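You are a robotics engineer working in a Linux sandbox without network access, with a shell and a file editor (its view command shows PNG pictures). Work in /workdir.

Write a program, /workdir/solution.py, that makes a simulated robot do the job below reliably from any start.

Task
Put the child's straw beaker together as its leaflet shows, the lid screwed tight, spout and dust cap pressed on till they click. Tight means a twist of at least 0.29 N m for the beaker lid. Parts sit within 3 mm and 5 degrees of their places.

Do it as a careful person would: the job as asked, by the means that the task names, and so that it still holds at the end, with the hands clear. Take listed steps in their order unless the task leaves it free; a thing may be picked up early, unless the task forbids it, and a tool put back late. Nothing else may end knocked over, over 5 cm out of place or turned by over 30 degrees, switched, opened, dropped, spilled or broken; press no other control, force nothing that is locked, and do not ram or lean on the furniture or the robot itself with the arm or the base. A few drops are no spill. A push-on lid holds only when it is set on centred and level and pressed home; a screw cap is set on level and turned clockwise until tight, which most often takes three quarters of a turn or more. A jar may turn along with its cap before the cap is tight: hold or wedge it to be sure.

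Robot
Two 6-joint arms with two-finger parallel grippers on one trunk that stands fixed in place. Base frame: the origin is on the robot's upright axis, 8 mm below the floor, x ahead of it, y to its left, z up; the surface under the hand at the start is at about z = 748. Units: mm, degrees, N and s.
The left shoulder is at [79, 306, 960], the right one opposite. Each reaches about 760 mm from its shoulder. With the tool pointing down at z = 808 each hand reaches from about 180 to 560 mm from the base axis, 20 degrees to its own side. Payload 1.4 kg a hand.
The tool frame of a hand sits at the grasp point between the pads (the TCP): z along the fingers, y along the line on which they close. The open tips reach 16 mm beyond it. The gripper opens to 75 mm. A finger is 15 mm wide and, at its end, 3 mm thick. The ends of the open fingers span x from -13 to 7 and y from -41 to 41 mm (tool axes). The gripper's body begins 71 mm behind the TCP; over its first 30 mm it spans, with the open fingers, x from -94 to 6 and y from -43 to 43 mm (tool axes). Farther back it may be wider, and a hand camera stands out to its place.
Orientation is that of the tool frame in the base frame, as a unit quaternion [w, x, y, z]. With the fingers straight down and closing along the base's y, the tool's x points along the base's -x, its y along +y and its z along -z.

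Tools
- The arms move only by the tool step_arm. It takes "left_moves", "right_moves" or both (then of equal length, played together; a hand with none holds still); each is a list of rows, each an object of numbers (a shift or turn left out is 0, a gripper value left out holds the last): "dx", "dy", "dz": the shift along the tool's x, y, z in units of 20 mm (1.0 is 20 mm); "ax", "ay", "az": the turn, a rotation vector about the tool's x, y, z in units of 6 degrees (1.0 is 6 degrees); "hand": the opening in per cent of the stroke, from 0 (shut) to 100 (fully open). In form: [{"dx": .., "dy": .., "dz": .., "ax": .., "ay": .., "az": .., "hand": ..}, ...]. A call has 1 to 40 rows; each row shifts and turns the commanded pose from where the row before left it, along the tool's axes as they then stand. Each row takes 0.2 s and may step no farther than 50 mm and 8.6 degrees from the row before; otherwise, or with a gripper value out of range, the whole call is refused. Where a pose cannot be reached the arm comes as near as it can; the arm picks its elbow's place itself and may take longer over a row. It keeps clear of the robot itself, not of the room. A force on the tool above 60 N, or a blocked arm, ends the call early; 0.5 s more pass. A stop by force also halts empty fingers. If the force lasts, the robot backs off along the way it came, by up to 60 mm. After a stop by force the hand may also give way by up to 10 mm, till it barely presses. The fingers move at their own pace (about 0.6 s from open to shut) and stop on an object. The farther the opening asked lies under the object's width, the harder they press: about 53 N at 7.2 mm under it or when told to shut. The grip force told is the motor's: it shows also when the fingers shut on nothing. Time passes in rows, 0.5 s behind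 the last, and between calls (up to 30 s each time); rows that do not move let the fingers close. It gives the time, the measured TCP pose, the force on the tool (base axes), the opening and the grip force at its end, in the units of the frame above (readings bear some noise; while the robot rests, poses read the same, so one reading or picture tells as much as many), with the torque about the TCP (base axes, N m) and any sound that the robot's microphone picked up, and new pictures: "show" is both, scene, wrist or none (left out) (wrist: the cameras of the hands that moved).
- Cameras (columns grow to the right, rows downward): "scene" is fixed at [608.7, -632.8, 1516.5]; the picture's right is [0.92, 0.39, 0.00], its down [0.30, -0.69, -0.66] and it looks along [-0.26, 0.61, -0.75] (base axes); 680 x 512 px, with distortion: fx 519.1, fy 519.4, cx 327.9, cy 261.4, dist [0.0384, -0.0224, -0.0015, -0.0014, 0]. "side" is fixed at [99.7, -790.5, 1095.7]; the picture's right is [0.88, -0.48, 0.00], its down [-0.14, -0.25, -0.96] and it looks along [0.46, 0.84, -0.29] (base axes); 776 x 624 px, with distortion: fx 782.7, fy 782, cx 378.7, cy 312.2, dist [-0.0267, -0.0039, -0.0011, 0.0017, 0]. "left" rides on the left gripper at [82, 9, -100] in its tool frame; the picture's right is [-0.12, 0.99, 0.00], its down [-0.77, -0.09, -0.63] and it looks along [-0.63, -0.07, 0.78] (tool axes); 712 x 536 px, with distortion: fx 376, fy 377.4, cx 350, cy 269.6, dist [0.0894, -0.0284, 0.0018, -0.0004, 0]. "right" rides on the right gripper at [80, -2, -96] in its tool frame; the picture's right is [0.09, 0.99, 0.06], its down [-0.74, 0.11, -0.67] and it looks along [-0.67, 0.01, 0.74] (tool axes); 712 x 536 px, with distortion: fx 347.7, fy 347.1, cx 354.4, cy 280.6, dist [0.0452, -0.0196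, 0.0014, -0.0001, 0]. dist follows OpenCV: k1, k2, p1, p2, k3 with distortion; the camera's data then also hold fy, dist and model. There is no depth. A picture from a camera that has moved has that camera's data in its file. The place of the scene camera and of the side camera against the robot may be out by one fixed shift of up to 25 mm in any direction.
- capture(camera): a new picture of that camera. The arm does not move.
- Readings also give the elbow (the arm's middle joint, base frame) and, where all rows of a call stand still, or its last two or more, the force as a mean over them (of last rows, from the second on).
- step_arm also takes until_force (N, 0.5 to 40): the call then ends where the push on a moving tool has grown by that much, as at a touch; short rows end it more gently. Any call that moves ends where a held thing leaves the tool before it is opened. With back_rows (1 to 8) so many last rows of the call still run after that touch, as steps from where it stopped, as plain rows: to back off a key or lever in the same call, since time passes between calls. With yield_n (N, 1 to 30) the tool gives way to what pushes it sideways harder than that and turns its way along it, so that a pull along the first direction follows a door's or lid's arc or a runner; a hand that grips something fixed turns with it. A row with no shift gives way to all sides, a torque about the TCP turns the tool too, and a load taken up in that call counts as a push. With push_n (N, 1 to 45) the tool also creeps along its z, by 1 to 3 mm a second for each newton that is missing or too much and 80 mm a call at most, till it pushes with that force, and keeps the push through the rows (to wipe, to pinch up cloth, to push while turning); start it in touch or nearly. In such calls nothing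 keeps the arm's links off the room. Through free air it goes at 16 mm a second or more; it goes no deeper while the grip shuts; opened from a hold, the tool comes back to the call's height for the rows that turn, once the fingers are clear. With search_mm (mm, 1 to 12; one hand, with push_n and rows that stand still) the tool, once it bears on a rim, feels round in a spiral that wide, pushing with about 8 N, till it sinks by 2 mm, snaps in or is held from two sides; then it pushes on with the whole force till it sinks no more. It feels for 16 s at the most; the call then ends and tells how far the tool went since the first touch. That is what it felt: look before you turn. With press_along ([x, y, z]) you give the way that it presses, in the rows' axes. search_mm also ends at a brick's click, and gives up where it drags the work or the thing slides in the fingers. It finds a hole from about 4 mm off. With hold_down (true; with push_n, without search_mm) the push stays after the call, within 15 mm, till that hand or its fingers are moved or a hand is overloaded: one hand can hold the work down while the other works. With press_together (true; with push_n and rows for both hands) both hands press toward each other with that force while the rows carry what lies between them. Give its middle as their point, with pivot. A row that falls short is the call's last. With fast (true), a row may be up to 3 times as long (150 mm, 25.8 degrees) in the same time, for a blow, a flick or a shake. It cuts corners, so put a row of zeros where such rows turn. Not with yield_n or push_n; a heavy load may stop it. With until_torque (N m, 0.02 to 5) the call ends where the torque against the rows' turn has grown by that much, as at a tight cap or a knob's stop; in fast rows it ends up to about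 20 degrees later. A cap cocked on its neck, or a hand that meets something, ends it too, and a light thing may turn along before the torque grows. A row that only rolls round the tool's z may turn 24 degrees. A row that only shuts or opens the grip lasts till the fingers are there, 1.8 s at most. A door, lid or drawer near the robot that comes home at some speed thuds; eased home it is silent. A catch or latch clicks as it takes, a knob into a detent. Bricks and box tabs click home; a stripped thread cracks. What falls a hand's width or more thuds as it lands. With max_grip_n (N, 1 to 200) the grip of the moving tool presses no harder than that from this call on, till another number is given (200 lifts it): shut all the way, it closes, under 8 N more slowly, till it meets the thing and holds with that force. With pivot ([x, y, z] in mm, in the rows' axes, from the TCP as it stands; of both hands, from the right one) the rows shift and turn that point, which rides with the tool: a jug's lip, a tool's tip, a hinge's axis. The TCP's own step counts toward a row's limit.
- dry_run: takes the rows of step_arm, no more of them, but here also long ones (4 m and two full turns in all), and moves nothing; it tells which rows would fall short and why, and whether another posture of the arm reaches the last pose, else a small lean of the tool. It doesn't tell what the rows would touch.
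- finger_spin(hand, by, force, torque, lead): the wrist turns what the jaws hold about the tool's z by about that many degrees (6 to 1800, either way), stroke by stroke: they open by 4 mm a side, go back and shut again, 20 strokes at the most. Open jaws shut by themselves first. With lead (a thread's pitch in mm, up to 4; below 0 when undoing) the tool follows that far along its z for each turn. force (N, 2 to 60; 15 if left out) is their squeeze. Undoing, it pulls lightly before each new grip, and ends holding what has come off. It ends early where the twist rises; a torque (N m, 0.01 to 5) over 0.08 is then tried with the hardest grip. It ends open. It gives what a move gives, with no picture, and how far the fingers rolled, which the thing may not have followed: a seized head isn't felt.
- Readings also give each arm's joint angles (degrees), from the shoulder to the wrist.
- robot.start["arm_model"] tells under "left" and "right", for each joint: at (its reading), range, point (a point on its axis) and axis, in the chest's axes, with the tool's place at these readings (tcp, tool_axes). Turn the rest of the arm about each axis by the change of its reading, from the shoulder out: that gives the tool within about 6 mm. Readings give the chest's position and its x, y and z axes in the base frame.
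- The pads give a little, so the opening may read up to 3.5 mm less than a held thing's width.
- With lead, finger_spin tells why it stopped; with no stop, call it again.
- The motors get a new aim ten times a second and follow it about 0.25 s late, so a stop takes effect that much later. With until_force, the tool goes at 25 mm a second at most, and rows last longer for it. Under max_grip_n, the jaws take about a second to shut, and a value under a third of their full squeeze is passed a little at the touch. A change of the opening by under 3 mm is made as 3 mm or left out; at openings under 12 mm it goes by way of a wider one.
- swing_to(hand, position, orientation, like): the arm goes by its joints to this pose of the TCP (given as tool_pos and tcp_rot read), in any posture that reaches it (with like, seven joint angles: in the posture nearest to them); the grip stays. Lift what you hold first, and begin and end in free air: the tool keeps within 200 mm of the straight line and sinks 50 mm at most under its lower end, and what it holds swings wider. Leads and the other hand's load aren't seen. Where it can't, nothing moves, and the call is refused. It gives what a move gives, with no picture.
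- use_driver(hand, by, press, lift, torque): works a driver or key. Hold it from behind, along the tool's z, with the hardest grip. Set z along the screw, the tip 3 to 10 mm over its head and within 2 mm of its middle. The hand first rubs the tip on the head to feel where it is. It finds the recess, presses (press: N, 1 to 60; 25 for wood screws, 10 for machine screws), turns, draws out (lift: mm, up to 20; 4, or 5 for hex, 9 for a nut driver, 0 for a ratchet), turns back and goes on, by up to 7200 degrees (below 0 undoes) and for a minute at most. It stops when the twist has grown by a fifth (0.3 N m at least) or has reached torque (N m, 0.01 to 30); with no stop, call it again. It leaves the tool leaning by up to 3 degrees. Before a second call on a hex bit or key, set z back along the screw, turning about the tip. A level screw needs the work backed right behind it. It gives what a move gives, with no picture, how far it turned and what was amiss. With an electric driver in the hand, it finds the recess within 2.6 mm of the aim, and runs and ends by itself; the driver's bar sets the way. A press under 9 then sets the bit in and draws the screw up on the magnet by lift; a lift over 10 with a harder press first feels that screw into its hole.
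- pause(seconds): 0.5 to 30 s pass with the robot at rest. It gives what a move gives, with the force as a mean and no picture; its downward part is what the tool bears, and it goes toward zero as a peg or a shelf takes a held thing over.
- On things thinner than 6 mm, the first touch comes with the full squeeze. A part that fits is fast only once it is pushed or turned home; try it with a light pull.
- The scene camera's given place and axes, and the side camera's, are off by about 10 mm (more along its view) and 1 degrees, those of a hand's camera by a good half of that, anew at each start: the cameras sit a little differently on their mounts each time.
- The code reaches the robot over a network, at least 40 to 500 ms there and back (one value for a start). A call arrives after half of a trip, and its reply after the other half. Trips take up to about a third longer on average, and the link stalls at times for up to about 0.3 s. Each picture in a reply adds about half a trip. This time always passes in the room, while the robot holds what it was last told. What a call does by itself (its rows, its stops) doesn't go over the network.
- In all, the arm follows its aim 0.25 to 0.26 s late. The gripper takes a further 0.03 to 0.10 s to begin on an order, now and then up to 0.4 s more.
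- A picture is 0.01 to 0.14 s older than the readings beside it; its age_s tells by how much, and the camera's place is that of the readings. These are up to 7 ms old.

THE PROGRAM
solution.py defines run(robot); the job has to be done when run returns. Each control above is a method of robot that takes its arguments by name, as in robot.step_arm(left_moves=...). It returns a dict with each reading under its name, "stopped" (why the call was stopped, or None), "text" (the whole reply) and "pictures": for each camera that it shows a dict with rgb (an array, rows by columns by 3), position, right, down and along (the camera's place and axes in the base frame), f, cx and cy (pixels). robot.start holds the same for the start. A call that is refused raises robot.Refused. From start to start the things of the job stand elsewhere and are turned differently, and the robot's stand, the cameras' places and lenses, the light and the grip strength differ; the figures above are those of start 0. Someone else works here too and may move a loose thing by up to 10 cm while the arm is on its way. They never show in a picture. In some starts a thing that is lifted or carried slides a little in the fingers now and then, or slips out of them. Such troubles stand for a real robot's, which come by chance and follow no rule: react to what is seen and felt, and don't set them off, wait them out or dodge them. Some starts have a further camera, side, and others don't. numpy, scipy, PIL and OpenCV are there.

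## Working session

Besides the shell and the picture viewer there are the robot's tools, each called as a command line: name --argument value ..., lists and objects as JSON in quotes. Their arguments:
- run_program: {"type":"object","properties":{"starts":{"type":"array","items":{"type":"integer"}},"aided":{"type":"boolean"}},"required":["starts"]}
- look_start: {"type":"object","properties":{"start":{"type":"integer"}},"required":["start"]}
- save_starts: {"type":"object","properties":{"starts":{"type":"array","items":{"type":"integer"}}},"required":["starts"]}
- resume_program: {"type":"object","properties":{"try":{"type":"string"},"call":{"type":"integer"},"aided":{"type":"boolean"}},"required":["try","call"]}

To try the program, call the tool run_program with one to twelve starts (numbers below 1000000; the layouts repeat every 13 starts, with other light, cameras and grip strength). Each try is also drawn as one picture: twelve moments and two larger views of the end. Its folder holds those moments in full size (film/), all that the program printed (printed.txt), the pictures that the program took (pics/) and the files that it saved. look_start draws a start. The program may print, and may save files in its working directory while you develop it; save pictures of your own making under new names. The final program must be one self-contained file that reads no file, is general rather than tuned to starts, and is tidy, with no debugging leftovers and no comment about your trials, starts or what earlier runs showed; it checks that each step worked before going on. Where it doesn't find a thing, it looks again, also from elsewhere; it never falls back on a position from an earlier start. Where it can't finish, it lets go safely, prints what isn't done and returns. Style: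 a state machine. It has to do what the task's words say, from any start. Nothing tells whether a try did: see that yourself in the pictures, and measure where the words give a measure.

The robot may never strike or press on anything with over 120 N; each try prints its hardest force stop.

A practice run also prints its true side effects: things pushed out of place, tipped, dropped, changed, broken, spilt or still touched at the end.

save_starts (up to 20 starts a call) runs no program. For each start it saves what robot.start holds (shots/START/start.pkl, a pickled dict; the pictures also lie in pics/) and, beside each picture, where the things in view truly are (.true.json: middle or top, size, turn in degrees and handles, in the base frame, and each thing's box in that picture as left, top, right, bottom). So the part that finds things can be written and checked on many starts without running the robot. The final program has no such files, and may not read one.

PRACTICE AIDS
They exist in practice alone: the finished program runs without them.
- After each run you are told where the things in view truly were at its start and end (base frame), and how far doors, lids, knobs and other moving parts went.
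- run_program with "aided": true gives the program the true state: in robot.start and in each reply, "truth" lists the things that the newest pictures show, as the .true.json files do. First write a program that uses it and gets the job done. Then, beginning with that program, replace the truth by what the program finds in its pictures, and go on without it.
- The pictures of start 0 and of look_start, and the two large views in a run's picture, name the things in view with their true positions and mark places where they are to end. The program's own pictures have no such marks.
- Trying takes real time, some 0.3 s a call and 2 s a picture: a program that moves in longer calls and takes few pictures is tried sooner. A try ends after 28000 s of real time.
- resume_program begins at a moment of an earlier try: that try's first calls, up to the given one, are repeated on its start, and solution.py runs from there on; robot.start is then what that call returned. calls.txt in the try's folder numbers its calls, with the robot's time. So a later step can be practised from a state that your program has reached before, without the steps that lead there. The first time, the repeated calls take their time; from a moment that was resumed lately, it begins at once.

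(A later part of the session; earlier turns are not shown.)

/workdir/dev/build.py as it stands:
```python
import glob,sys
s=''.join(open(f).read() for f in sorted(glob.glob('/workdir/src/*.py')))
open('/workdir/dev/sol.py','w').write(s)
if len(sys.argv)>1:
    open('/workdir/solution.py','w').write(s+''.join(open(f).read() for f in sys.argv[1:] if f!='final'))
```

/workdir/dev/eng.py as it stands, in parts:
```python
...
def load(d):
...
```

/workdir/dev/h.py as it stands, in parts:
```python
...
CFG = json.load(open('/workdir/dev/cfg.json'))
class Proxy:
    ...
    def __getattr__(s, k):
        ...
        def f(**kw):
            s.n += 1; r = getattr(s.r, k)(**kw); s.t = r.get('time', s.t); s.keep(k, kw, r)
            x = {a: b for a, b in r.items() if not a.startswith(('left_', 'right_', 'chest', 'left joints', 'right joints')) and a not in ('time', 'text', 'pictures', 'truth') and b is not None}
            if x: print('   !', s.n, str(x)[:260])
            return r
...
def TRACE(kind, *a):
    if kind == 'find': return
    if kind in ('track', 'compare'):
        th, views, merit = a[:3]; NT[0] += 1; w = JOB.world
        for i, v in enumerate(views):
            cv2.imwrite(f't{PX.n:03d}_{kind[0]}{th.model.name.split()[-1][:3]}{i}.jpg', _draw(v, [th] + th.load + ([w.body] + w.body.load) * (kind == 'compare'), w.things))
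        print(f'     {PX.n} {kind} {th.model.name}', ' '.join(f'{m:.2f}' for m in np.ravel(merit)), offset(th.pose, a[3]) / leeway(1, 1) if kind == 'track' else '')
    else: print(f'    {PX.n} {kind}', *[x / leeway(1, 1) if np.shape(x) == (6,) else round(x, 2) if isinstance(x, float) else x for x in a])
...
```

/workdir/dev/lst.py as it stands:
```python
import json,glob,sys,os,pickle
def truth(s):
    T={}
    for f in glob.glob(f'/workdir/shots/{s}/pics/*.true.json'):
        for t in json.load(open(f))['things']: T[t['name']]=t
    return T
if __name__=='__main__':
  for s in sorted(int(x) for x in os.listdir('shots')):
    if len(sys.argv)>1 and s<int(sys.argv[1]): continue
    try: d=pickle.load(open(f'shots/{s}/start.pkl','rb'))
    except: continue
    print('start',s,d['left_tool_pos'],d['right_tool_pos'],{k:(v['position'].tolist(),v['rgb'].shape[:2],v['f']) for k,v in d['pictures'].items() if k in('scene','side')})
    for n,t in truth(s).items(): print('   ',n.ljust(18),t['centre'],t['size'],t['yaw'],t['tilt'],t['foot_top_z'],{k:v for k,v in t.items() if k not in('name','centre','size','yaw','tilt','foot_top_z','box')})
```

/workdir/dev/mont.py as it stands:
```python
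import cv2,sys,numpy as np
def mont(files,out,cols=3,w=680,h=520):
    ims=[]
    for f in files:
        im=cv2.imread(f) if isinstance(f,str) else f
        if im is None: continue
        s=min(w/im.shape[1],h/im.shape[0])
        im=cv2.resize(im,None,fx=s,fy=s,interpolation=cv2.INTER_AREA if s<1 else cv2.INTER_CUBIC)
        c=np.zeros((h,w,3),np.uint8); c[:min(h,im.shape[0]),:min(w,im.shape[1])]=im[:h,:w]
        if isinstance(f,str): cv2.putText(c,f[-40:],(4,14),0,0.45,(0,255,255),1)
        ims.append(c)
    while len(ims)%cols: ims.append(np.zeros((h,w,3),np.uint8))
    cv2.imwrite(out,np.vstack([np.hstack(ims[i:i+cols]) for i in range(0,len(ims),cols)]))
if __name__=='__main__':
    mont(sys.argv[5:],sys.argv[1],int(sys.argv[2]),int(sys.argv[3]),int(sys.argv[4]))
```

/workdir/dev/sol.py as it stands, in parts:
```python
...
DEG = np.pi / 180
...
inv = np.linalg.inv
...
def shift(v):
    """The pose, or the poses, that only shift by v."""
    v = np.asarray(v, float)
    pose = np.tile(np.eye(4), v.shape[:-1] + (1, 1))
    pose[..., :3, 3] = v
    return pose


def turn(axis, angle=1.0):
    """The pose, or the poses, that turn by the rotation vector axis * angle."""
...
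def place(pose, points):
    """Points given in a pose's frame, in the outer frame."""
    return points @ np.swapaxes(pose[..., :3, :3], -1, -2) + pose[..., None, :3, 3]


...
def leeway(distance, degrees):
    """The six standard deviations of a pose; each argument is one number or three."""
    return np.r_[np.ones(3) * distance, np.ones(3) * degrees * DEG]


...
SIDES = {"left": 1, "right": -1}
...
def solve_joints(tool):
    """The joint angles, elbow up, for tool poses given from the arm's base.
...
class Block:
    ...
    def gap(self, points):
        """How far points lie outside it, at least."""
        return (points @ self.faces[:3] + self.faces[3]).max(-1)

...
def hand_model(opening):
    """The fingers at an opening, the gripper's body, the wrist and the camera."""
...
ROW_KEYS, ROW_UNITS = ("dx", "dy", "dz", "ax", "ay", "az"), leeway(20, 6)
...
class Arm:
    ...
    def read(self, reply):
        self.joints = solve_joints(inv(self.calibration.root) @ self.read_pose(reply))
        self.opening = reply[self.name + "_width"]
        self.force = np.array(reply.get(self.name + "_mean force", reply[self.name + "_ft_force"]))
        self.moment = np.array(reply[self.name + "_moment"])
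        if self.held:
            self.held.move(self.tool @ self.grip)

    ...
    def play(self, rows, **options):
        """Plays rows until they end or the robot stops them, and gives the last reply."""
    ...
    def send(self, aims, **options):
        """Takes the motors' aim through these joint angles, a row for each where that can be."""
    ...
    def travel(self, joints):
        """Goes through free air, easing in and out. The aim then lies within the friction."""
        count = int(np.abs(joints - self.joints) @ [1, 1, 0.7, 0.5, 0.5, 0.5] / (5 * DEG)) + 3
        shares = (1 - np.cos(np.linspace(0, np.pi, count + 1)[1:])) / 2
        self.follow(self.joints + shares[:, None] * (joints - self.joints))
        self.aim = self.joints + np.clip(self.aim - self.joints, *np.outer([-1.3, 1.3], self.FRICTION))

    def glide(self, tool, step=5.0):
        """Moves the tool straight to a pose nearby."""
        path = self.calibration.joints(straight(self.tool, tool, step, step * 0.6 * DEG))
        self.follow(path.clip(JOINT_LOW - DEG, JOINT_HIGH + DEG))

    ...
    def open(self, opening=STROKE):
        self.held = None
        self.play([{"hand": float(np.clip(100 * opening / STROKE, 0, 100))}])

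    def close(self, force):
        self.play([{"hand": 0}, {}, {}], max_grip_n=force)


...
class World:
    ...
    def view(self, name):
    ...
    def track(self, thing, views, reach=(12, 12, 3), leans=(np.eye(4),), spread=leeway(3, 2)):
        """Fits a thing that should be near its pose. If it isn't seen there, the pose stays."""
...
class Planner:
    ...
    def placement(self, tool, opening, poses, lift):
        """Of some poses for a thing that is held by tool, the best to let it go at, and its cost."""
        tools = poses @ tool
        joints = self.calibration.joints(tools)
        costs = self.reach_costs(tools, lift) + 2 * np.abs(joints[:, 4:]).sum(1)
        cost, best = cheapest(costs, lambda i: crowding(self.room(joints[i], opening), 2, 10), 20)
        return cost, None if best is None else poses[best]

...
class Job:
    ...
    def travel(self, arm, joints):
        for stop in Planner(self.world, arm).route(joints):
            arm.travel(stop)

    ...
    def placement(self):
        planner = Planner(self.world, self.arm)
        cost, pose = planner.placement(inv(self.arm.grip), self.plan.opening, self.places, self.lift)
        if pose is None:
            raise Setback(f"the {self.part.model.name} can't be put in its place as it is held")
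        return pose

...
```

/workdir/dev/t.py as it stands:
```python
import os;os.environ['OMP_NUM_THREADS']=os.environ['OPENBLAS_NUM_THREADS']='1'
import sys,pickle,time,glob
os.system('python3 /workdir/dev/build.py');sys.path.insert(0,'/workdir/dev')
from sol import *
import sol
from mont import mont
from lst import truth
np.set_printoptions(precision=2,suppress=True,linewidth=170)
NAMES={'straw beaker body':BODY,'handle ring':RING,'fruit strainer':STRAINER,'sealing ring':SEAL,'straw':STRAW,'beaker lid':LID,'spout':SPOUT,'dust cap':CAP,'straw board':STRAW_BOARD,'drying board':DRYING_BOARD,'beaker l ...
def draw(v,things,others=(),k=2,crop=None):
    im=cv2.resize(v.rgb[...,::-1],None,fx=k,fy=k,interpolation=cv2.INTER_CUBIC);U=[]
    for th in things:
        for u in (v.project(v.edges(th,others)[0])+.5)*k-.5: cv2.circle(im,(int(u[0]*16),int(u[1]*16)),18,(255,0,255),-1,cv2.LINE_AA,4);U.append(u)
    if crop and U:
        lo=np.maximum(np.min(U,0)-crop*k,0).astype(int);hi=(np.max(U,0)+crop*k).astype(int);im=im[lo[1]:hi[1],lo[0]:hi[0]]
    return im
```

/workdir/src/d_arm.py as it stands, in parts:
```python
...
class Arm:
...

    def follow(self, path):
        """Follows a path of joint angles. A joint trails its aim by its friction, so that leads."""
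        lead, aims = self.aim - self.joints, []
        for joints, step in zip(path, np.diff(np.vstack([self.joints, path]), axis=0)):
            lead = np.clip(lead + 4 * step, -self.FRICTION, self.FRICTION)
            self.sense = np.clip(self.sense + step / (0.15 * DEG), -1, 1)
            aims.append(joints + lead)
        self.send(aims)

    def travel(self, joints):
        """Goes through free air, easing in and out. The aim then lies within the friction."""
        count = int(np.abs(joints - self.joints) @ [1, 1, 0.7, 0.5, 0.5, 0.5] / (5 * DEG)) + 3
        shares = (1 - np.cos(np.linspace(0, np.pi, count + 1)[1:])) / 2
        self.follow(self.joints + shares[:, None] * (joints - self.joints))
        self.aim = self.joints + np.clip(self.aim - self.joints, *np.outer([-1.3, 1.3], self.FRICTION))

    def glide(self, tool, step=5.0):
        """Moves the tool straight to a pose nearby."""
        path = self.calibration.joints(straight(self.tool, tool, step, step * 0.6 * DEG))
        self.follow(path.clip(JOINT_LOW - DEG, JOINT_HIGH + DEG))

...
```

View /workdir/runs/009_start11/film.png

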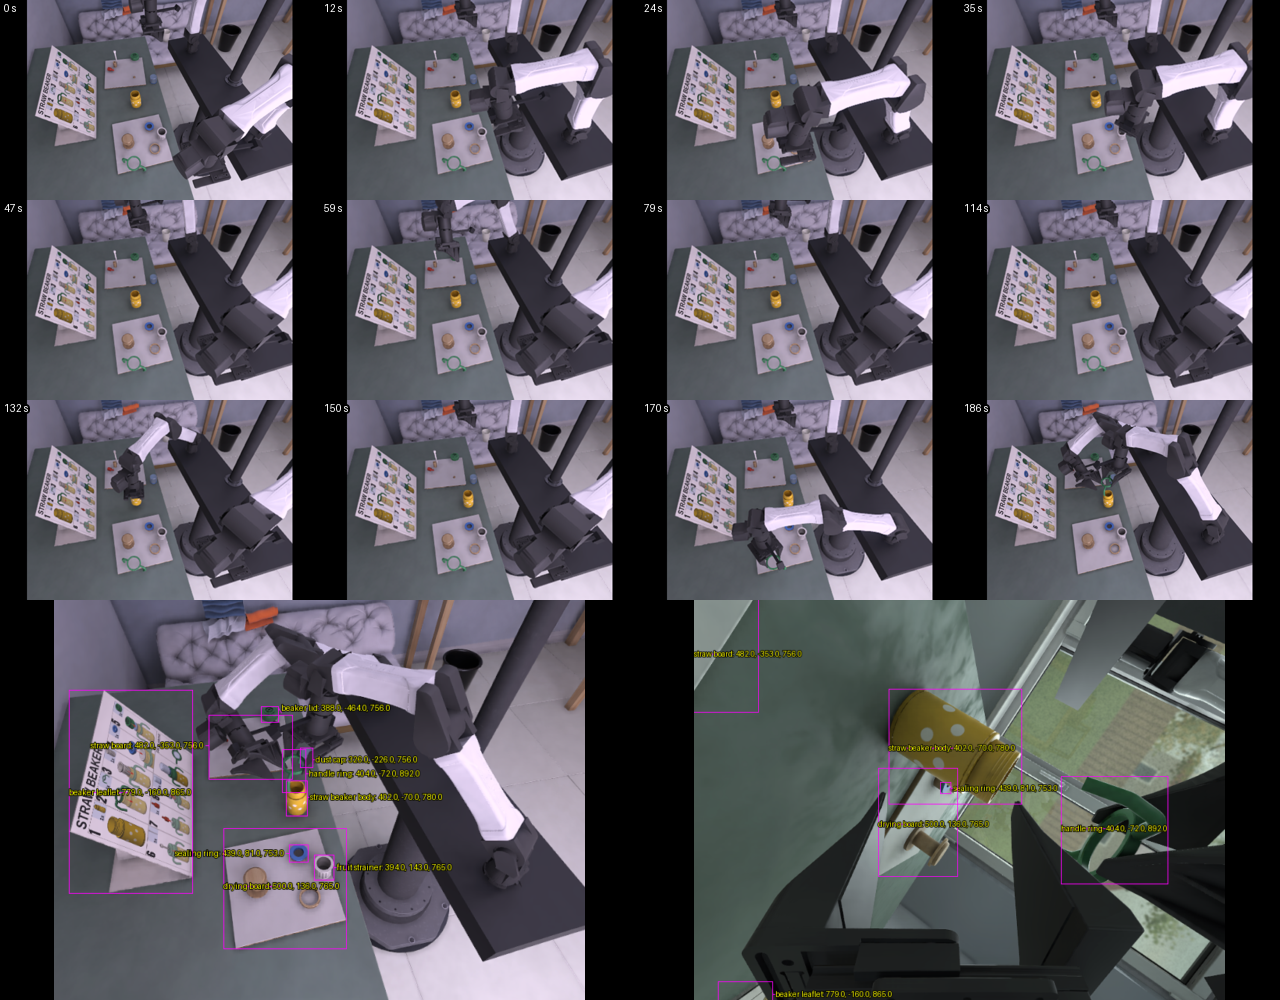

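```bash
cd /workdir && sed -i "s/('time', 'text', 'pictures', 'truth')/('time', 'text', 'pictures', 'truth', 'taken')/" dev/h.py && cat > dev/lg.py <<'E'
from t import *
def log(d):
    d=glob.glob(f'/workdir/runs/{d}*')[0];f=open(d+'/log.pkl','rb');L={}
    while True:
        try: n,k,kw,r=pickle.load(f)
        except EOFError: break
        L[n]=(k,kw,r)
    return L
def pose(r,n): return shift(r[n+'_tool_pos'])@turn(Rotation.from_quat(np.roll(r[n+'_tcp_rot'],-1)).as_rotvec())
def joints(r,n): return solve_joints(inv(shift([60,300*SIDES[n],960]))@pose(r,n))
class Un(pickle.Unpickler):
    def persistent_load(s,k): return None if k=='PX' else getattr(sol,k)
def ck(d,n):
    return Un(open(sorted(glob.glob(f'/workdir/runs/{d}*/ck{n:03d}_*'),key=os.path.getmtime)[-1],'rb')).load()[0]
def cmds(L):
    C={n:pose(L[min(L)][2],n) for n in SIDES};O={}
    for i,(k,kw,r) in L.items():
        for n in SIDES:
            for row in kw.get(n+'_moves',[]):
                v=np.array([row.get(x,0) for x in ROW_KEYS])*ROW_UNITS;C[n]=C[n]@shift(v[:3])@turn(v[3:])
        O[i]=dict(C)
    return O
E
cat > dev/x.py <<'E'
from lg import *
L=log('009');C=cmds(L)
for i,(k,kw,r) in L.items():
    for n in SIDES:
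        if n+'_moves' in kw and i>54:
            q=joints(r,n);a=solve_joints(inv(shift([60,300*SIDES[n],960]))@C[i][n])
            print(i,n[0],len(kw[n+'_moves']),r[n+'_tool_pos'],(a-q)/DEG,r[n+'_ft_force'],r[n+'_width'])
j=ck('009',58)
for a in j.arms: print(a.calibration.values[:12]/np.tile(leeway(1,1),2),a.calibration.values[12:].reshape(5,6)/DEG)
print([ (p.middle).round(1) for p in j.world.parts],j.world.table.scale,j.world.table.height)
E
python3 dev/x.py; python3 dev/mont.py v/a.png 3 500 400 runs/009_start11/t*.jpg
```

```text
55 r 9 [267.3, -398.6, 1031.2] [-0.46 -0.17  0.14  0.47 -0.41 -0.26] [1.4, 0.0, 1.2] 0.0
56 r 1 [265.5, -399.5, 1031.4] [-0.22 -0.16  0.12  0.16 -0.28 -0.03] [0.2, 0.2, -0.2] 75.0
59 l 3 [276.9, 405.4, 1029.4] [ 0.03 -0.5   0.38 -0.58  0.09  0.07] [0.7, 0.9, 0.1] 75.0
60 l 3 [280.9, 399.3, 1025.3] [-0.3  -0.56  0.57 -0.39 -0.43 -0.2 ] [0.2, 0.9, -0.7] 75.0
61 r 1 [265.5, -399.5, 1031.4] [-0.22 -0.16  0.12  0.16 -0.28 -0.03] [1.0, 0.1, 0.6] 75.0
62 r 3 [276.4, -403.4, 1029.6] [-0.33 -0.18  0.11 -0.57 -0.25 -0.02] [-1.1, -0.2, -0.7] 75.0
63 r 34 [471.2, -78.8, 868.1] [ 0.21  0.5  -0.02 -0.52 -0.07 -0.3 ] [-3.1, -2.6, -1.5] 75.0
65 r 1 [471.3, -78.8, 868.1] [ 0.22  0.47  0.03 -0.55 -0.07 -0.29] [-3.5, -2.4, 0.5] 75.0
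66 r 9 [468.4, -81.6, 824.3] [ 0.28  1.03 -0.27  0.25 -0.56  0.51] [-0.4, -0.9, 0.7] 75.0
67 r 3 [467.0, -82.2, 822.4] [ 0.18  0.66 -0.1  -0.1  -0.36  0.42] [-0.2, -1.4, 1.4] 45.3
68 r 6 [468.2, -84.7, 846.3] [-0.22 -1.   -0.53  0.39 -0.07  0.15] [-2.2, -1.3, -2.2] 45.3
70 r 13 [393.5, -56.9, 843.7] [ 0.27 -1.25  0.72 -0.44  0.2   0.45] [0.5, 0.3, -0.3] 45.3
71 r 8 [394.2, -56.8, 821.5] [ 0.27  0.47  0.75 -0.62 -0.42  0.2 ] [-1.9, -1.6, 0.3] 45.3
72 r 1 [394.6, -56.6, 821.4] [ 0.3   0.51  0.68 -0.44 -0.49  0.23] [1.0, 1.1, 1.5] 73.2
73 r 9 [397.4, -58.6, 863.0] [-0.21 -1.25 -0.07  0.03 -0.22 -0.17] [-0.5, -0.7, -1.8] 73.2
75 r 30 [275.6, -408.6, 1025.9] [-0.22 -0.62  0.48  0.31 -0.2  -0.02] [0.8, 0.2, 0.3] 73.2
76 r 3 [274.8, -406.5, 1026.3] [ 0.14  0.61 -0.83  0.52 -0.27  0.28] [-1.8, 0.5, -1.2] 73.2
77 l 1 [280.7, 399.1, 1025.0] [-0.32 -0.52  0.47 -0.36 -0.32 -0.34] [1.2, 0.3, 0.8] 75.0
78 l 35 [554.2, 240.6, 838.4] [-0.36  1.25 -1.21  0.25  0.17  0.4 ] [-3.6, -0.1, 0.9] 75.0
80 l 1 [554.2, 240.6, 838.4] [-0.36  1.25 -1.21  0.25  0.17  0.4 ] [-3.5, 1.3, -0.9] 75.0
81 l 8 [563.8, 243.8, 801.6] [ 0.15  1.53 -1.27  0.5  -0.37  0.12] [-2.2, 0.6, 1.2] 75.0
82 l 3 [563.9, 244.5, 798.8] [ 0.05  0.31  0.49 -0.54 -0.31  0.15] [-2.6, 0.3, 0.1] 59.2
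83 l 6 [562.3, 243.0, 822.1] [-0.15  0.2  -1.73  0.82 -0.27  0.09] [-4.3, 0.2, -0.6] 59.2
85 r 3 [279.1, -408.6, 1025.9] [ 0.11  0.17 -0.36 -0.5  -0.1   0.17] [-2.1, 0.7, -1.0] 73.2
86 r 34 [432.9, -144.1, 816.9] [ 0.2   1.17 -0.68  0.26  0.92 -0.58] [-3.8, 0.2, 0.8] 73.2
87 l 4 [574.3, 239.9, 886.5] [-0.15 -0.56 -1.46  0.49 -0.08  0.02] [-4.3, 1.2, -1.6] 59.2
88 l 24 [394.3, -82.4, 976.0] [-0.2  -0.62 -0.57  0.26  0.24  0.46] [1.9, -2.1, 0.6] 59.2
89 l 5 [393.4, -81.2, 929.9] [ 0.13  3.25 -1.89  0.96 -0.45 -0.22] [-1.9, 2.4, -0.8] 59.2
[ 3.52  1.79  0.71  0.   -1.52 -0.   -0.27  0.06 -0.13 -0.14 -0.07  0.01] [[-0.18  0.94 -0.21  3.59  0.64  3.03]
 [ 0.    0.05  0.03  0.67  0.56 -0.  ]
 [-0.15 -0.02 -0.   -0.01 -0.05 -0.03]
 [ 0.05 -0.02  0.03  0.03 -0.06 -0.02]
 [-0.02  0.06  0.02  0.01 -0.02  0.03]]
[ 0.12 -1.43  0.13 -0.1  -0.85  0.01 -0.25  0.16 -0.2  -0.12 -0.4  -0.02] [[ 0.32 -0.08 -0.13  1.62  0.47  3.63]
 [ 0.    0.04  0.03  0.56  0.56  0.  ]
 [-0.15 -0.03 -0.   -0.01 -0.05 -0.03]
 [-0.02 -0.02  0.02  0.01 -0.02 -0.02]
 [ 0.02  0.01  0.01 -0.   -0.    0.  ]]
[array([459.7, -83.2, 784.5]), array([544.9, 250.7, 768.4]), array([384.2, 147.2, 769.1]), array([429.9,  84.9, 757.4]), array([ 382.1, -459.6,  759.7]), array([ 508.8, -432.3,  800.6]), array([ 556.6, -382.9,  756. ]), array([ 319.1, -221.9,  760.7])] 0.9680888394304552 736.5609702237049
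```

View /workdir/v/a.png

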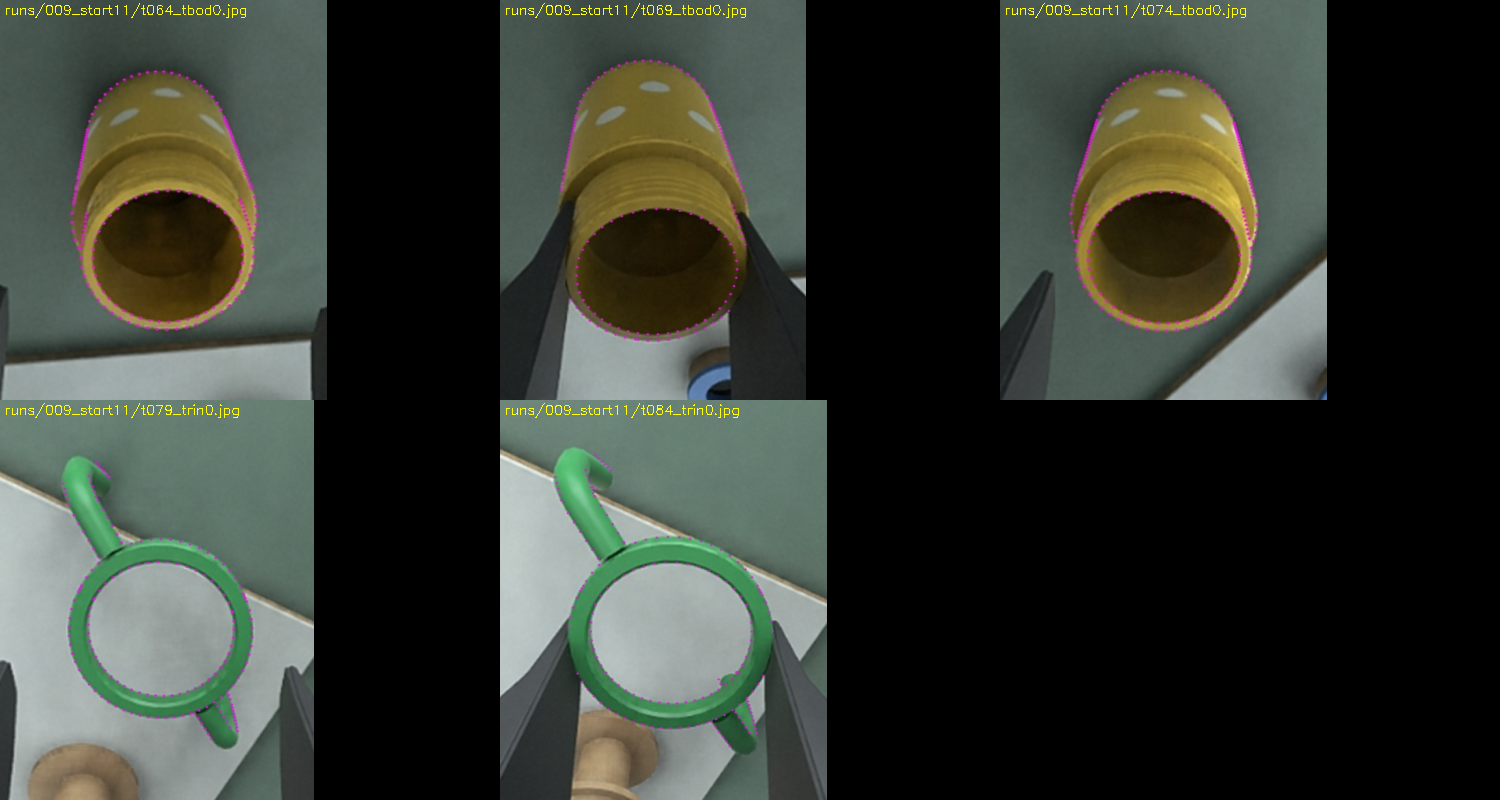

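```bash
cd /workdir && cat > dev/exp.py <<'E'
J=JOB;a=J.arm;w=J.world;b=J.body
def look(t):
    h=a.held;a.held=None;p=b.pose
    w.track(b,[w.view(a.name)]);print(t,(inv(a.tool)@b.pose)[:3,3],a.tool[:3,3],a.opening,PX.last.get(a.name+'_grip_force'));a.held=h
tool = J.placement() @ inv(a.grip)
J.travel(a, a.calibration.joints(shift(25 * Z) @ tool))
a.glide(shift(-2 * Z) @ tool, 3);look('down')
a.open(73);look('open')
for mode in range(4):
    a.glide(b.pose@J.plan.tool);a.send([a.joints]);a.close(30);look('closed')
    if mode==0: a.open(73)
    if mode==1: a.close(3);print(a.opening);a.open(73)
    if mode==2: a.open(a.opening+3);print(a.opening);a.open(73)
    if mode==3: a.play([{'hand':(a.opening+x)/.75} for x in (-3,0,3,6,12,20)])
    look(f'mode {mode}')
E
echo '{"from":"/workdir/runs/009_start11/ck069_PUT_DOWN.pk","exp":"/workdir/dev/exp.py"}' > dev/cfg.json; python3 dev/build.py dev/h.py
cat > dev/x.py <<'E'
from lg import *
L=log('009');j=ck('009',84);r=L[89][2]
for a in j.arms: a.read(r)
l,R=j.arms
for nominal in (0,1):
    if nominal:
        for a in j.arms: a.calibration.values=0*a.calibration.values
    P=place(inv(l.tool)@R.tool,hand_model(75).cloud)
    print([round(b.gap(P).min()) for b in hand_model(59).shapes]);P=place(inv(R.tool)@l.tool,hand_model(59).cloud)
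    print([round(b.gap(P).min()) for b in hand_model(75).shapes])
E
python3 dev/x.py
```

```text
[43, 71, 61, 82, 65, 118, 93]
[55, 135, 54, 135, 50, 89, 79]
[41, 67, 57, 81, 72, 126, 96]
[58, 141, 51, 141, 40, 85, 75]
```

resume_program --try "009_start11" --call 69

```text
start 11: the program ran to its end; ended at 165 s after 31 calls; force stops 0; side effects: none; picture: runs/010_start11/film.png
truly, at the start (base frame, mm): straw beaker body middle [468.0, -88.0, 780.0], turned 2.0 degrees; handle ring middle [555.0, 246.0, 764.0], turned 142.0 degrees; fruit strainer middle [394.0, 143.0, 765.0], turned 78.0 degrees; sealing ring middle [439.0, 81.0, 753.0], turned -150.0 degrees; straw middle [515.0, -437.0, 796.0], turned -108.0 degrees; beaker lid middle [388.0, -464.0, 756.0], turned -158.0 degrees; spout middle [563.0, -388.0, 752.0], turned -127.0 degrees; dust cap middle [326.0, -226.0, 756.0], turned -117.0 degrees; straw board middle [482.0, -353.0, 756.0], turned -99.0 degrees; drying board middle [500.0, 136.0, 765.0], turned -93.0 degrees
truly, at the end (base frame, mm): straw beaker body middle [407.0, -75.0, 780.0], turned -42.0 degrees; handle ring middle [555.0, 246.0, 764.0], turned 142.0 degrees; fruit strainer middle [394.0, 143.0, 765.0], turned 78.0 degrees; sealing ring middle [439.0, 81.0, 753.0], turned -150.0 degrees; straw middle [515.0, -437.0, 796.0], turned -108.0 degrees; beaker lid middle [388.0, -464.0, 756.0], turned -158.0 degrees; spout middle [563.0, -388.0, 752.0], turned -127.0 degrees; dust cap middle [326.0, -226.0, 756.0], turned -117.0 degrees; drying board middle [500.0, 136.0, 765.0], turned -93.0 degrees; straw board middle [482.0, -353.0, 756.0], turned -99.0 degrees; beaker leaflet middle [779.0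, -160.0, 865.0], turned -96.0 degrees
     72 track beaker body 0.78 [ 0.   0.   0.2  0.1 -0.  -0. ]
down [-2.5 -0.1 89.2] [387.5 -58.7 824.8] 45.3 None
     74 track beaker body 0.80 [ 5.3 -7.8  1.6  2.3  1.6  0. ]
open [-2.2 -9.6 87.7] [387.5 -58.5 824.9] 73.2 None
     78 track beaker body 0.78 [ 0.5 -3.8 -1.3 -2.6 -1.6  0. ]
closed [-0.3 -3.7 93.1] [395.2 -69.  829.1] 45.6 None
     80 track beaker body 0.81 [ 0.5 -0.6 -0.2  0.  -0.  -0. ]
mode 0 [ 0.3 -4.  93.1] [395.7 -69.1 828.9] 72.8 None
     84 track beaker body 0.77 [ 1.5 -2.4  0.3 -0.   0.1 -0. ]
closed [-2.2 -0.2 90.3] [395.6 -72.7 826.3] 45.3 None
45.6
     87 track beaker body 0.80 [ 3.   1.  -0.4  0.2 -0.  -0. ]
mode 1 [-3.3 -1.  91.6] [396.8 -72.  827.3] 72.5 None
     91 track beaker body 0.79 [ 0.3 -0.3  0.6  0.1  0.   0. ]
closed [-0.5  0.4 94.2] [400.  -71.7 830.4] 45.3 None
48.4
     94 track beaker body 0.82 [ 0.   0.  -0.1 -0.1 -0.   0. ]
mode 2 [-0.6  0.4 94.3] [400.  -71.7 830.4] 73.2 None
     98 track beaker body 0.78 [-0.2  0.2  0.2 -0.1 -0.1  0. ]
closed [-0.7  0.4 94.5] [399.6 -71.3 830.8] 45.3 None
     100 track beaker body 0.81 [ 0.2 -0.3 -0.1 -0.   0.1  0. ]
mode 3 [-1.   0.2 94.7] [399.6 -71.5 830.9] 65.7 None
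```

```bash
cd /workdir && ls runs/010_start11/pics | head -30 | tr '\n' ' '; python3 - <<'E'
import glob,cv2,sys
sys.path.insert(0,'dev')
from mont import mont
F=sorted(glob.glob('runs/010_start11/pics/*_right.png'))[-10:][:6]
mont([cv2.imread(f)[60:400,190:560] for f in F],'v/a.png',3,480,440)
E
```

```text
086_right.json 086_right.png 089_right.json 089_right.png 091_right.json 091_right.png 096_right.json 096_right.png 098_right.json 098_right.png 103_right.json 103_right.png 106_right.json 106_right.png 110_right.json 110_right.png 114_right.json 114_right.png 118_right.json 118_right.png 120_right.json 120_right.png 
```

View /workdir/v/a.png

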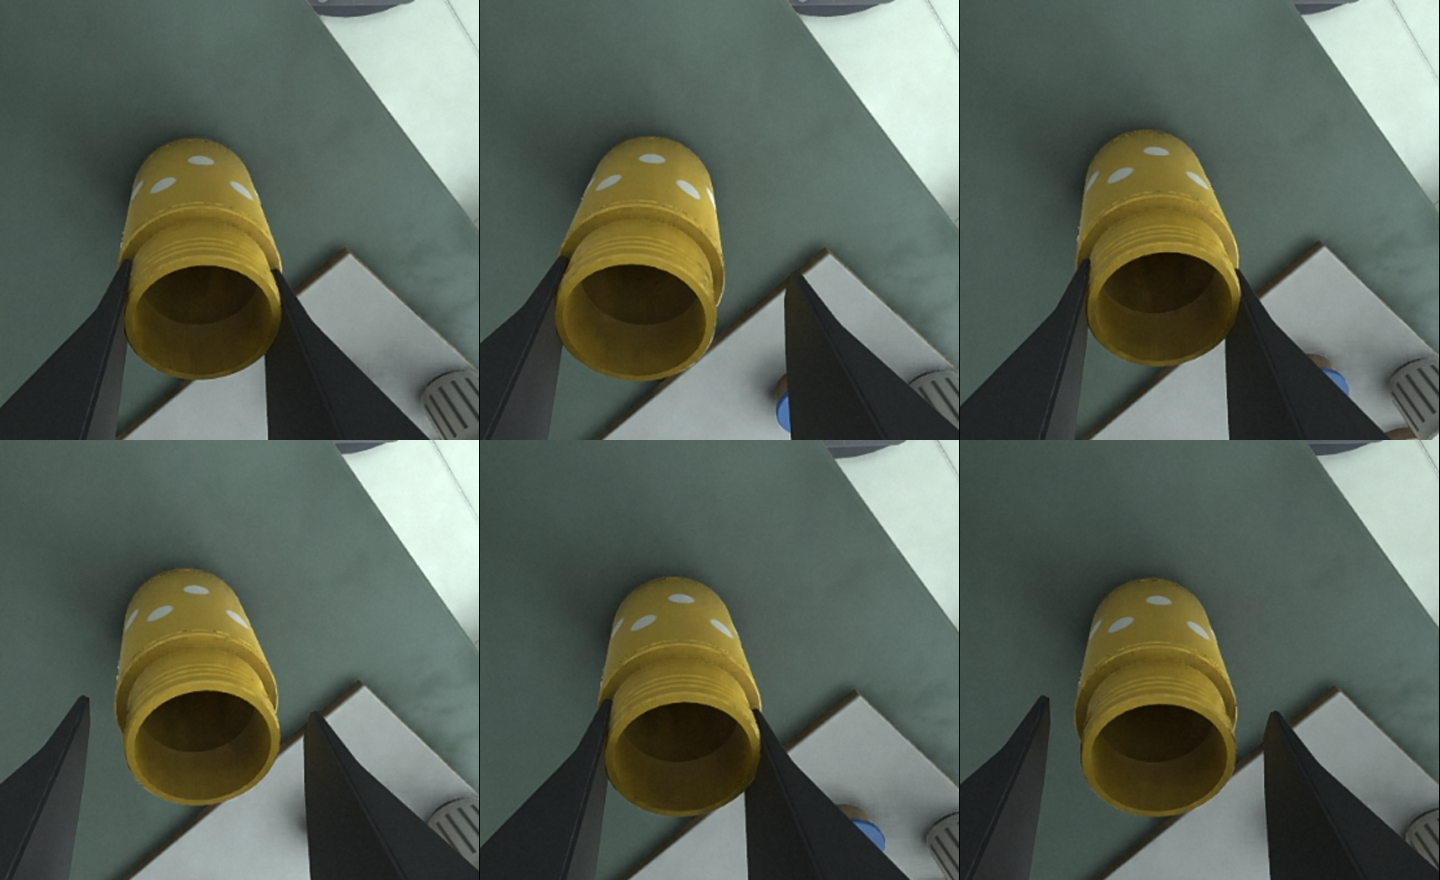

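```bash
cd /workdir && python3 - <<'E'
p='/workdir/src/d_arm.py';s=open(p).read()
a=s.index("    def follow");b=s.index("    def glide")
s=s[:a]+'''    def follow(self, path):
        """Follows a path of joint angles. A joint trails its aim by its friction, so that leads.

        In the end the aim is taken back, or else the next jolt would let the joints creep on.
        """
        lead, aims = self.aim - self.joints, []
        for joints, step in zip(path, np.diff(np.vstack([self.joints, path]), axis=0)):
            lead = np.clip(lead + 4 * step, -self.FRICTION, self.FRICTION)
            self.sense = np.clip(self.sense + step / (0.15 * DEG), -1, 1)
            aims.append(joints + lead)
        self.send(aims + [aims[-1], aims[-1], path[-1]])

    def travel(self, joints):
        """Goes through free air, easing in and out. The aim then lies within the friction."""
        count = int(np.abs(joints - self.joints) @ [1, 1, 0.7, 0.5, 0.5, 0.5] / (8 * DEG)) + 3
        shares = (1 - np.cos(np.linspace(0, np.pi, count + 1)[1:])) / 2
        self.follow(self.joints + shares[:, None] * (joints - self.joints))
        self.aim = self.joints + np.clip(self.aim - self.joints, -self.FRICTION, self.FRICTION)

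'''+s[b:]
open(p,'w').write(s)
p='/workdir/dev/h.py';s=open(p).read()
s=s.replace("        print(f'     {PX.n} {kind} {th.model.name}'","        if not CFG.get('quiet') or np.min(merit) < .6: print(f'     {PX.n} {kind} {th.model.name}'")
open(p,'w').write(s)
E
cat > dev/exp.py <<'E'
J=JOB;a=J.arm;w=J.world;b=J.body
def look(t):
    w.track(b,[w.view(a.name)]);print(t,(inv(a.tool)@b.pose)[:3,3],a.opening,end='  ')
P=J.placement();tool = P @ inv(a.grip)
J.travel(a, a.calibration.joints(shift(25 * Z) @ tool))
for k,(f,mode) in enumerate([(30,2),(30,0),(30,0),(30,2),(30,2),(10,0),(10,0),(10,2),(60,0),(60,0),(60,2),(60,2)]):
    if k:
        a.glide(shift(b.pose[:3,3]-P[:3,3])@P@J.plan.tool@shift(X*2));a.close(f);a.glide(shift(25*Z)@tool);look('up')
    a.glide(shift(P[:3,3]-b.pose[:3,3]-2*Z) @ a.tool, 3)
    if mode==2: a.open(a.opening+3);a.open(a.opening+3)
    a.open(73);look(f'f {f} mode {mode}');PX.pause(seconds=2);look('later');print()
E
echo '{"from":"/workdir/runs/009_start11/ck069_PUT_DOWN.pk","exp":"/workdir/dev/exp.py","quiet":1}' > dev/cfg.json; python3 dev/build.py dev/h.py
```

```text
(no output)
```

resume_program --try "009_start11" --call 69

```text
start 11: the program ran to its end; ended at 303 s after 117 calls; force stops 0; side effects: none; picture: runs/011_start11/film.png
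truly, at the start (base frame, mm): straw beaker body middle [468.0, -88.0, 780.0], turned 2.0 degrees; handle ring middle [555.0, 246.0, 764.0], turned 142.0 degrees; fruit strainer middle [394.0, 143.0, 765.0], turned 78.0 degrees; sealing ring middle [439.0, 81.0, 753.0], turned -150.0 degrees; straw middle [515.0, -437.0, 796.0], turned -108.0 degrees; beaker lid middle [388.0, -464.0, 756.0], turned -158.0 degrees; spout middle [563.0, -388.0, 752.0], turned -127.0 degrees; dust cap middle [326.0, -226.0, 756.0], turned -117.0 degrees; straw board middle [482.0, -353.0, 756.0], turned -99.0 degrees; drying board middle [500.0, 136.0, 765.0], turned -93.0 degrees
truly, at the end (base frame, mm): straw beaker body middle [358.0, -83.0, 780.0], turned -43.0 degrees; handle ring middle [555.0, 246.0, 764.0], turned 142.0 degrees; fruit strainer middle [394.0, 143.0, 765.0], turned 78.0 degrees; sealing ring middle [439.0, 81.0, 753.0], turned -150.0 degrees; straw middle [515.0, -437.0, 796.0], turned -108.0 degrees; beaker lid middle [388.0, -464.0, 756.0], turned -158.0 degrees; spout middle [563.0, -388.0, 752.0], turned -127.0 degrees; dust cap middle [326.0, -226.0, 756.0], turned -117.0 degrees; drying board middle [500.0, 136.0, 765.0], turned -93.0 degrees; straw board middle [482.0, -353.0, 756.0], turned -99.0 degrees; beaker leaflet middle [779.0, -160.0, 865.0], turned -96.0 degrees
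 [-20.6   1.5 109.2] 72.5  
     110 track beaker body 0.16 [-12.8  -7.   -4.   -0.9   0.2  -0. ]
up [-15.5   0.6 111.2] 0.0       115 track beaker body 0.14 [-12.7  -8.4  -2.5  -0.9  -0.4   0. ]
f 30 mode 2 [-24.    1.4 109.3] 73.2       117 track beaker body 0.09 [ 11.7 -11.5  -1.9  -0.2   0.9   0. ]
later [-24.    1.4 109.3] 73.2  
     121 track beaker body 0.13 [-13.5 -10.6  -0.3  -1.6   0.3   0. ]
up [ -9.1   1.2 112.9] 0.0       124 track beaker body 0.09 [  9.9 -13.6  -0.9  -1.2   1.7  -0. ]
f 10 mode 0 [-18.6   1.5 108.5] 72.5       126 track beaker body 0.10 [ 11.3 -11.   -1.9   0.2   1.4  -0. ]
later [-18.6   1.5 108.5] 72.5  
     130 track beaker body 0.13 [-12.3  -8.7  -1.8   0.2   0.1   0. ]
up [ -8.7   1.4 112.4] 0.0       133 track beaker body 0.13 [-12.8  -8.5  -2.   -0.7   0.2   0. ]
f 10 mode 0 [-17.6   1.7 107.4] 73.2       135 track beaker body 0.14 [-13.4  -8.9  -1.5  -0.8   0.5  -0. ]
later [-17.6   1.7 107.4] 73.2  
     139 track beaker body 0.11 [-11.9  -8.1  -2.1  -1.2  -0.6   0. ]
up [-10.1   0.3 112.7] 0.0       144 track beaker body 0.08 [  9.3 -12.6  -1.7  -0.5   0.9  -0. ]
f 10 mode 2 [-18.9   0.1 107.9] 72.8       146 track beaker body 0.08 [  9.3 -12.4  -2.3  -0.5   0.8  -0. ]
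later [-18.9   0.1 107.9] 72.8  
     150 track beaker body 0.12 [-12.4  -9.8  -1.7  -1.2  -0.4   0. ]
up [-12.7   1.3 111.2] 0.0       153 track beaker body 0.13 [-13.7  -9.4   0.1   0.3   0.4   0. ]
f 60 mode 0 [-20.6   1.1 106.7] 72.8       155 track beaker body 0.10 [-10.8  -9.6  -3.7  -1.2  -0.8   0. ]
later [-20.6   1.1 106.7] 72.8  
     159 track beaker body 0.13 [-11.8 -10.2  -4.   -1.5   0.3   0. ]
up [-12.1   0.7 110.9] 0.0       162 track beaker body 0.10 [ 10.  -12.3  -1.8  -0.4   0.7   0. ]
f 60 mode 0 [-19.6   1.1 107.4] 72.8       164 track beaker body 0.08 [ 11.8 -11.5  -2.3  -0.1   0.1   0. ]
later [-19.6   1.1 107.4] 72.8  
     168 track beaker body 0.11 [-11.8  -7.6  -2.8  -1.1  -0.1   0. ]
up [-10.7  -1.4 111. ] 0.0       173 track beaker body 0.08 [  8.4 -12.6   1.9  -0.5  -0.1   0. ]
f 60 mode 2 [-21.2  -0.6 105.7] 73.2       175 track beaker body 0.09 [  8.4 -12.6   2.5   0.    0.4   0. ]
later [-21.2  -0.6 105.7] 73.2  
     179 track beaker body 0.11 [-12.8  -8.2  -2.5  -1.9   0.7  -0. ]
up [ -8.8  -0.1 113.3] 0.0       184 track beaker body 0.09 [  9.7 -12.3   3.6  -0.3   0.8  -0. ]
f 60 mode 2 [-18.3   0.7 108.3] 72.8       186 track beaker body 0.09 [ 10.3 -11.8   1.9   0.1  -0.1   0. ]
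later [-18.3   0.7 108.3] 72.8
```

```bash
cd /workdir && head -c 1300 runs/011_start11/printed.txt;  python3 - <<'E'
import glob,cv2,sys
sys.path.insert(0,'dev')
from mont import mont
F=sorted(glob.glob('runs/011_start11/pics/*_right.png'))[1:13]
mont([cv2.imread(f)[40:400,150:600] for f in F],'v/a.png',4,380,300)
E
```

```text
f 30 mode 2 [-0.7 -0.3 90.3] 73.2  later [-0.7 -0.3 90.3] 73.2  
     81 track beaker body 0.46 [ 2.8  2.7 -1.7  1.8 -1.4  0. ]
up [ -2.4  -0.1 111. ] 45.3  f 30 mode 0 [ -5.9   2.2 111.4] 73.2  later [ -5.9   2.2 111.4] 73.2  
     90 track beaker body 0.45 [-5.  -4.5  8.7  1.3 -0.1  0. ]
up [-12.6   2.4 110.2] 45.3       93 track beaker body 0.22 [-12.1  -8.2  -1.7  -1.5  -0.9   0. ]
f 30 mode 0 [-21.5   2.4 104.5] 73.2       95 track beaker body 0.24 [-12.1  -8.3  -3.   -1.5  -0.7   0. ]
later [-21.5   2.4 104.5] 73.2  
     99 track beaker body 0.21 [-12.4   2.3   5.6   1.1   0.1  -0. ]
up [-13.    1.1 111.2] 0.6       104 track beaker body 0.14 [-12.2  -8.   -1.8  -0.6   0.3   0. ]
f 30 mode 2 [-20.6   1.5 109.2] 72.5       106 track beaker body 0.14 [-12.3  -8.   -2.1  -0.4  -0.3   0. ]
later [-20.6   1.5 109.2] 72.5  
     110 track beaker body 0.16 [-12.8  -7.   -4.   -0.9   0.2  -0. ]
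up [-15.5   0.6 111.2] 0.0       115 track beaker body 0.14 [-12.7  -8.4  -2.5  -0.9  -0.4   0. ]
f 30 mode 2 [-24.    1.4 109.3] 73.2       117 track beaker body 0.09 [ 11.7 -11.5  -1.9  -0.2   0.9   0. ]
later [-24.    1.4 109.3] 73.2  
     121 track beaker body 0.13 [-13.5 -10.6  -0.3  -1.6   0.3   0. ]
up [ -9.1   1.2 112.9] 0.0       124 track beaker body 0.09 [  9.9 -13.6  -0.9  -1.2
```

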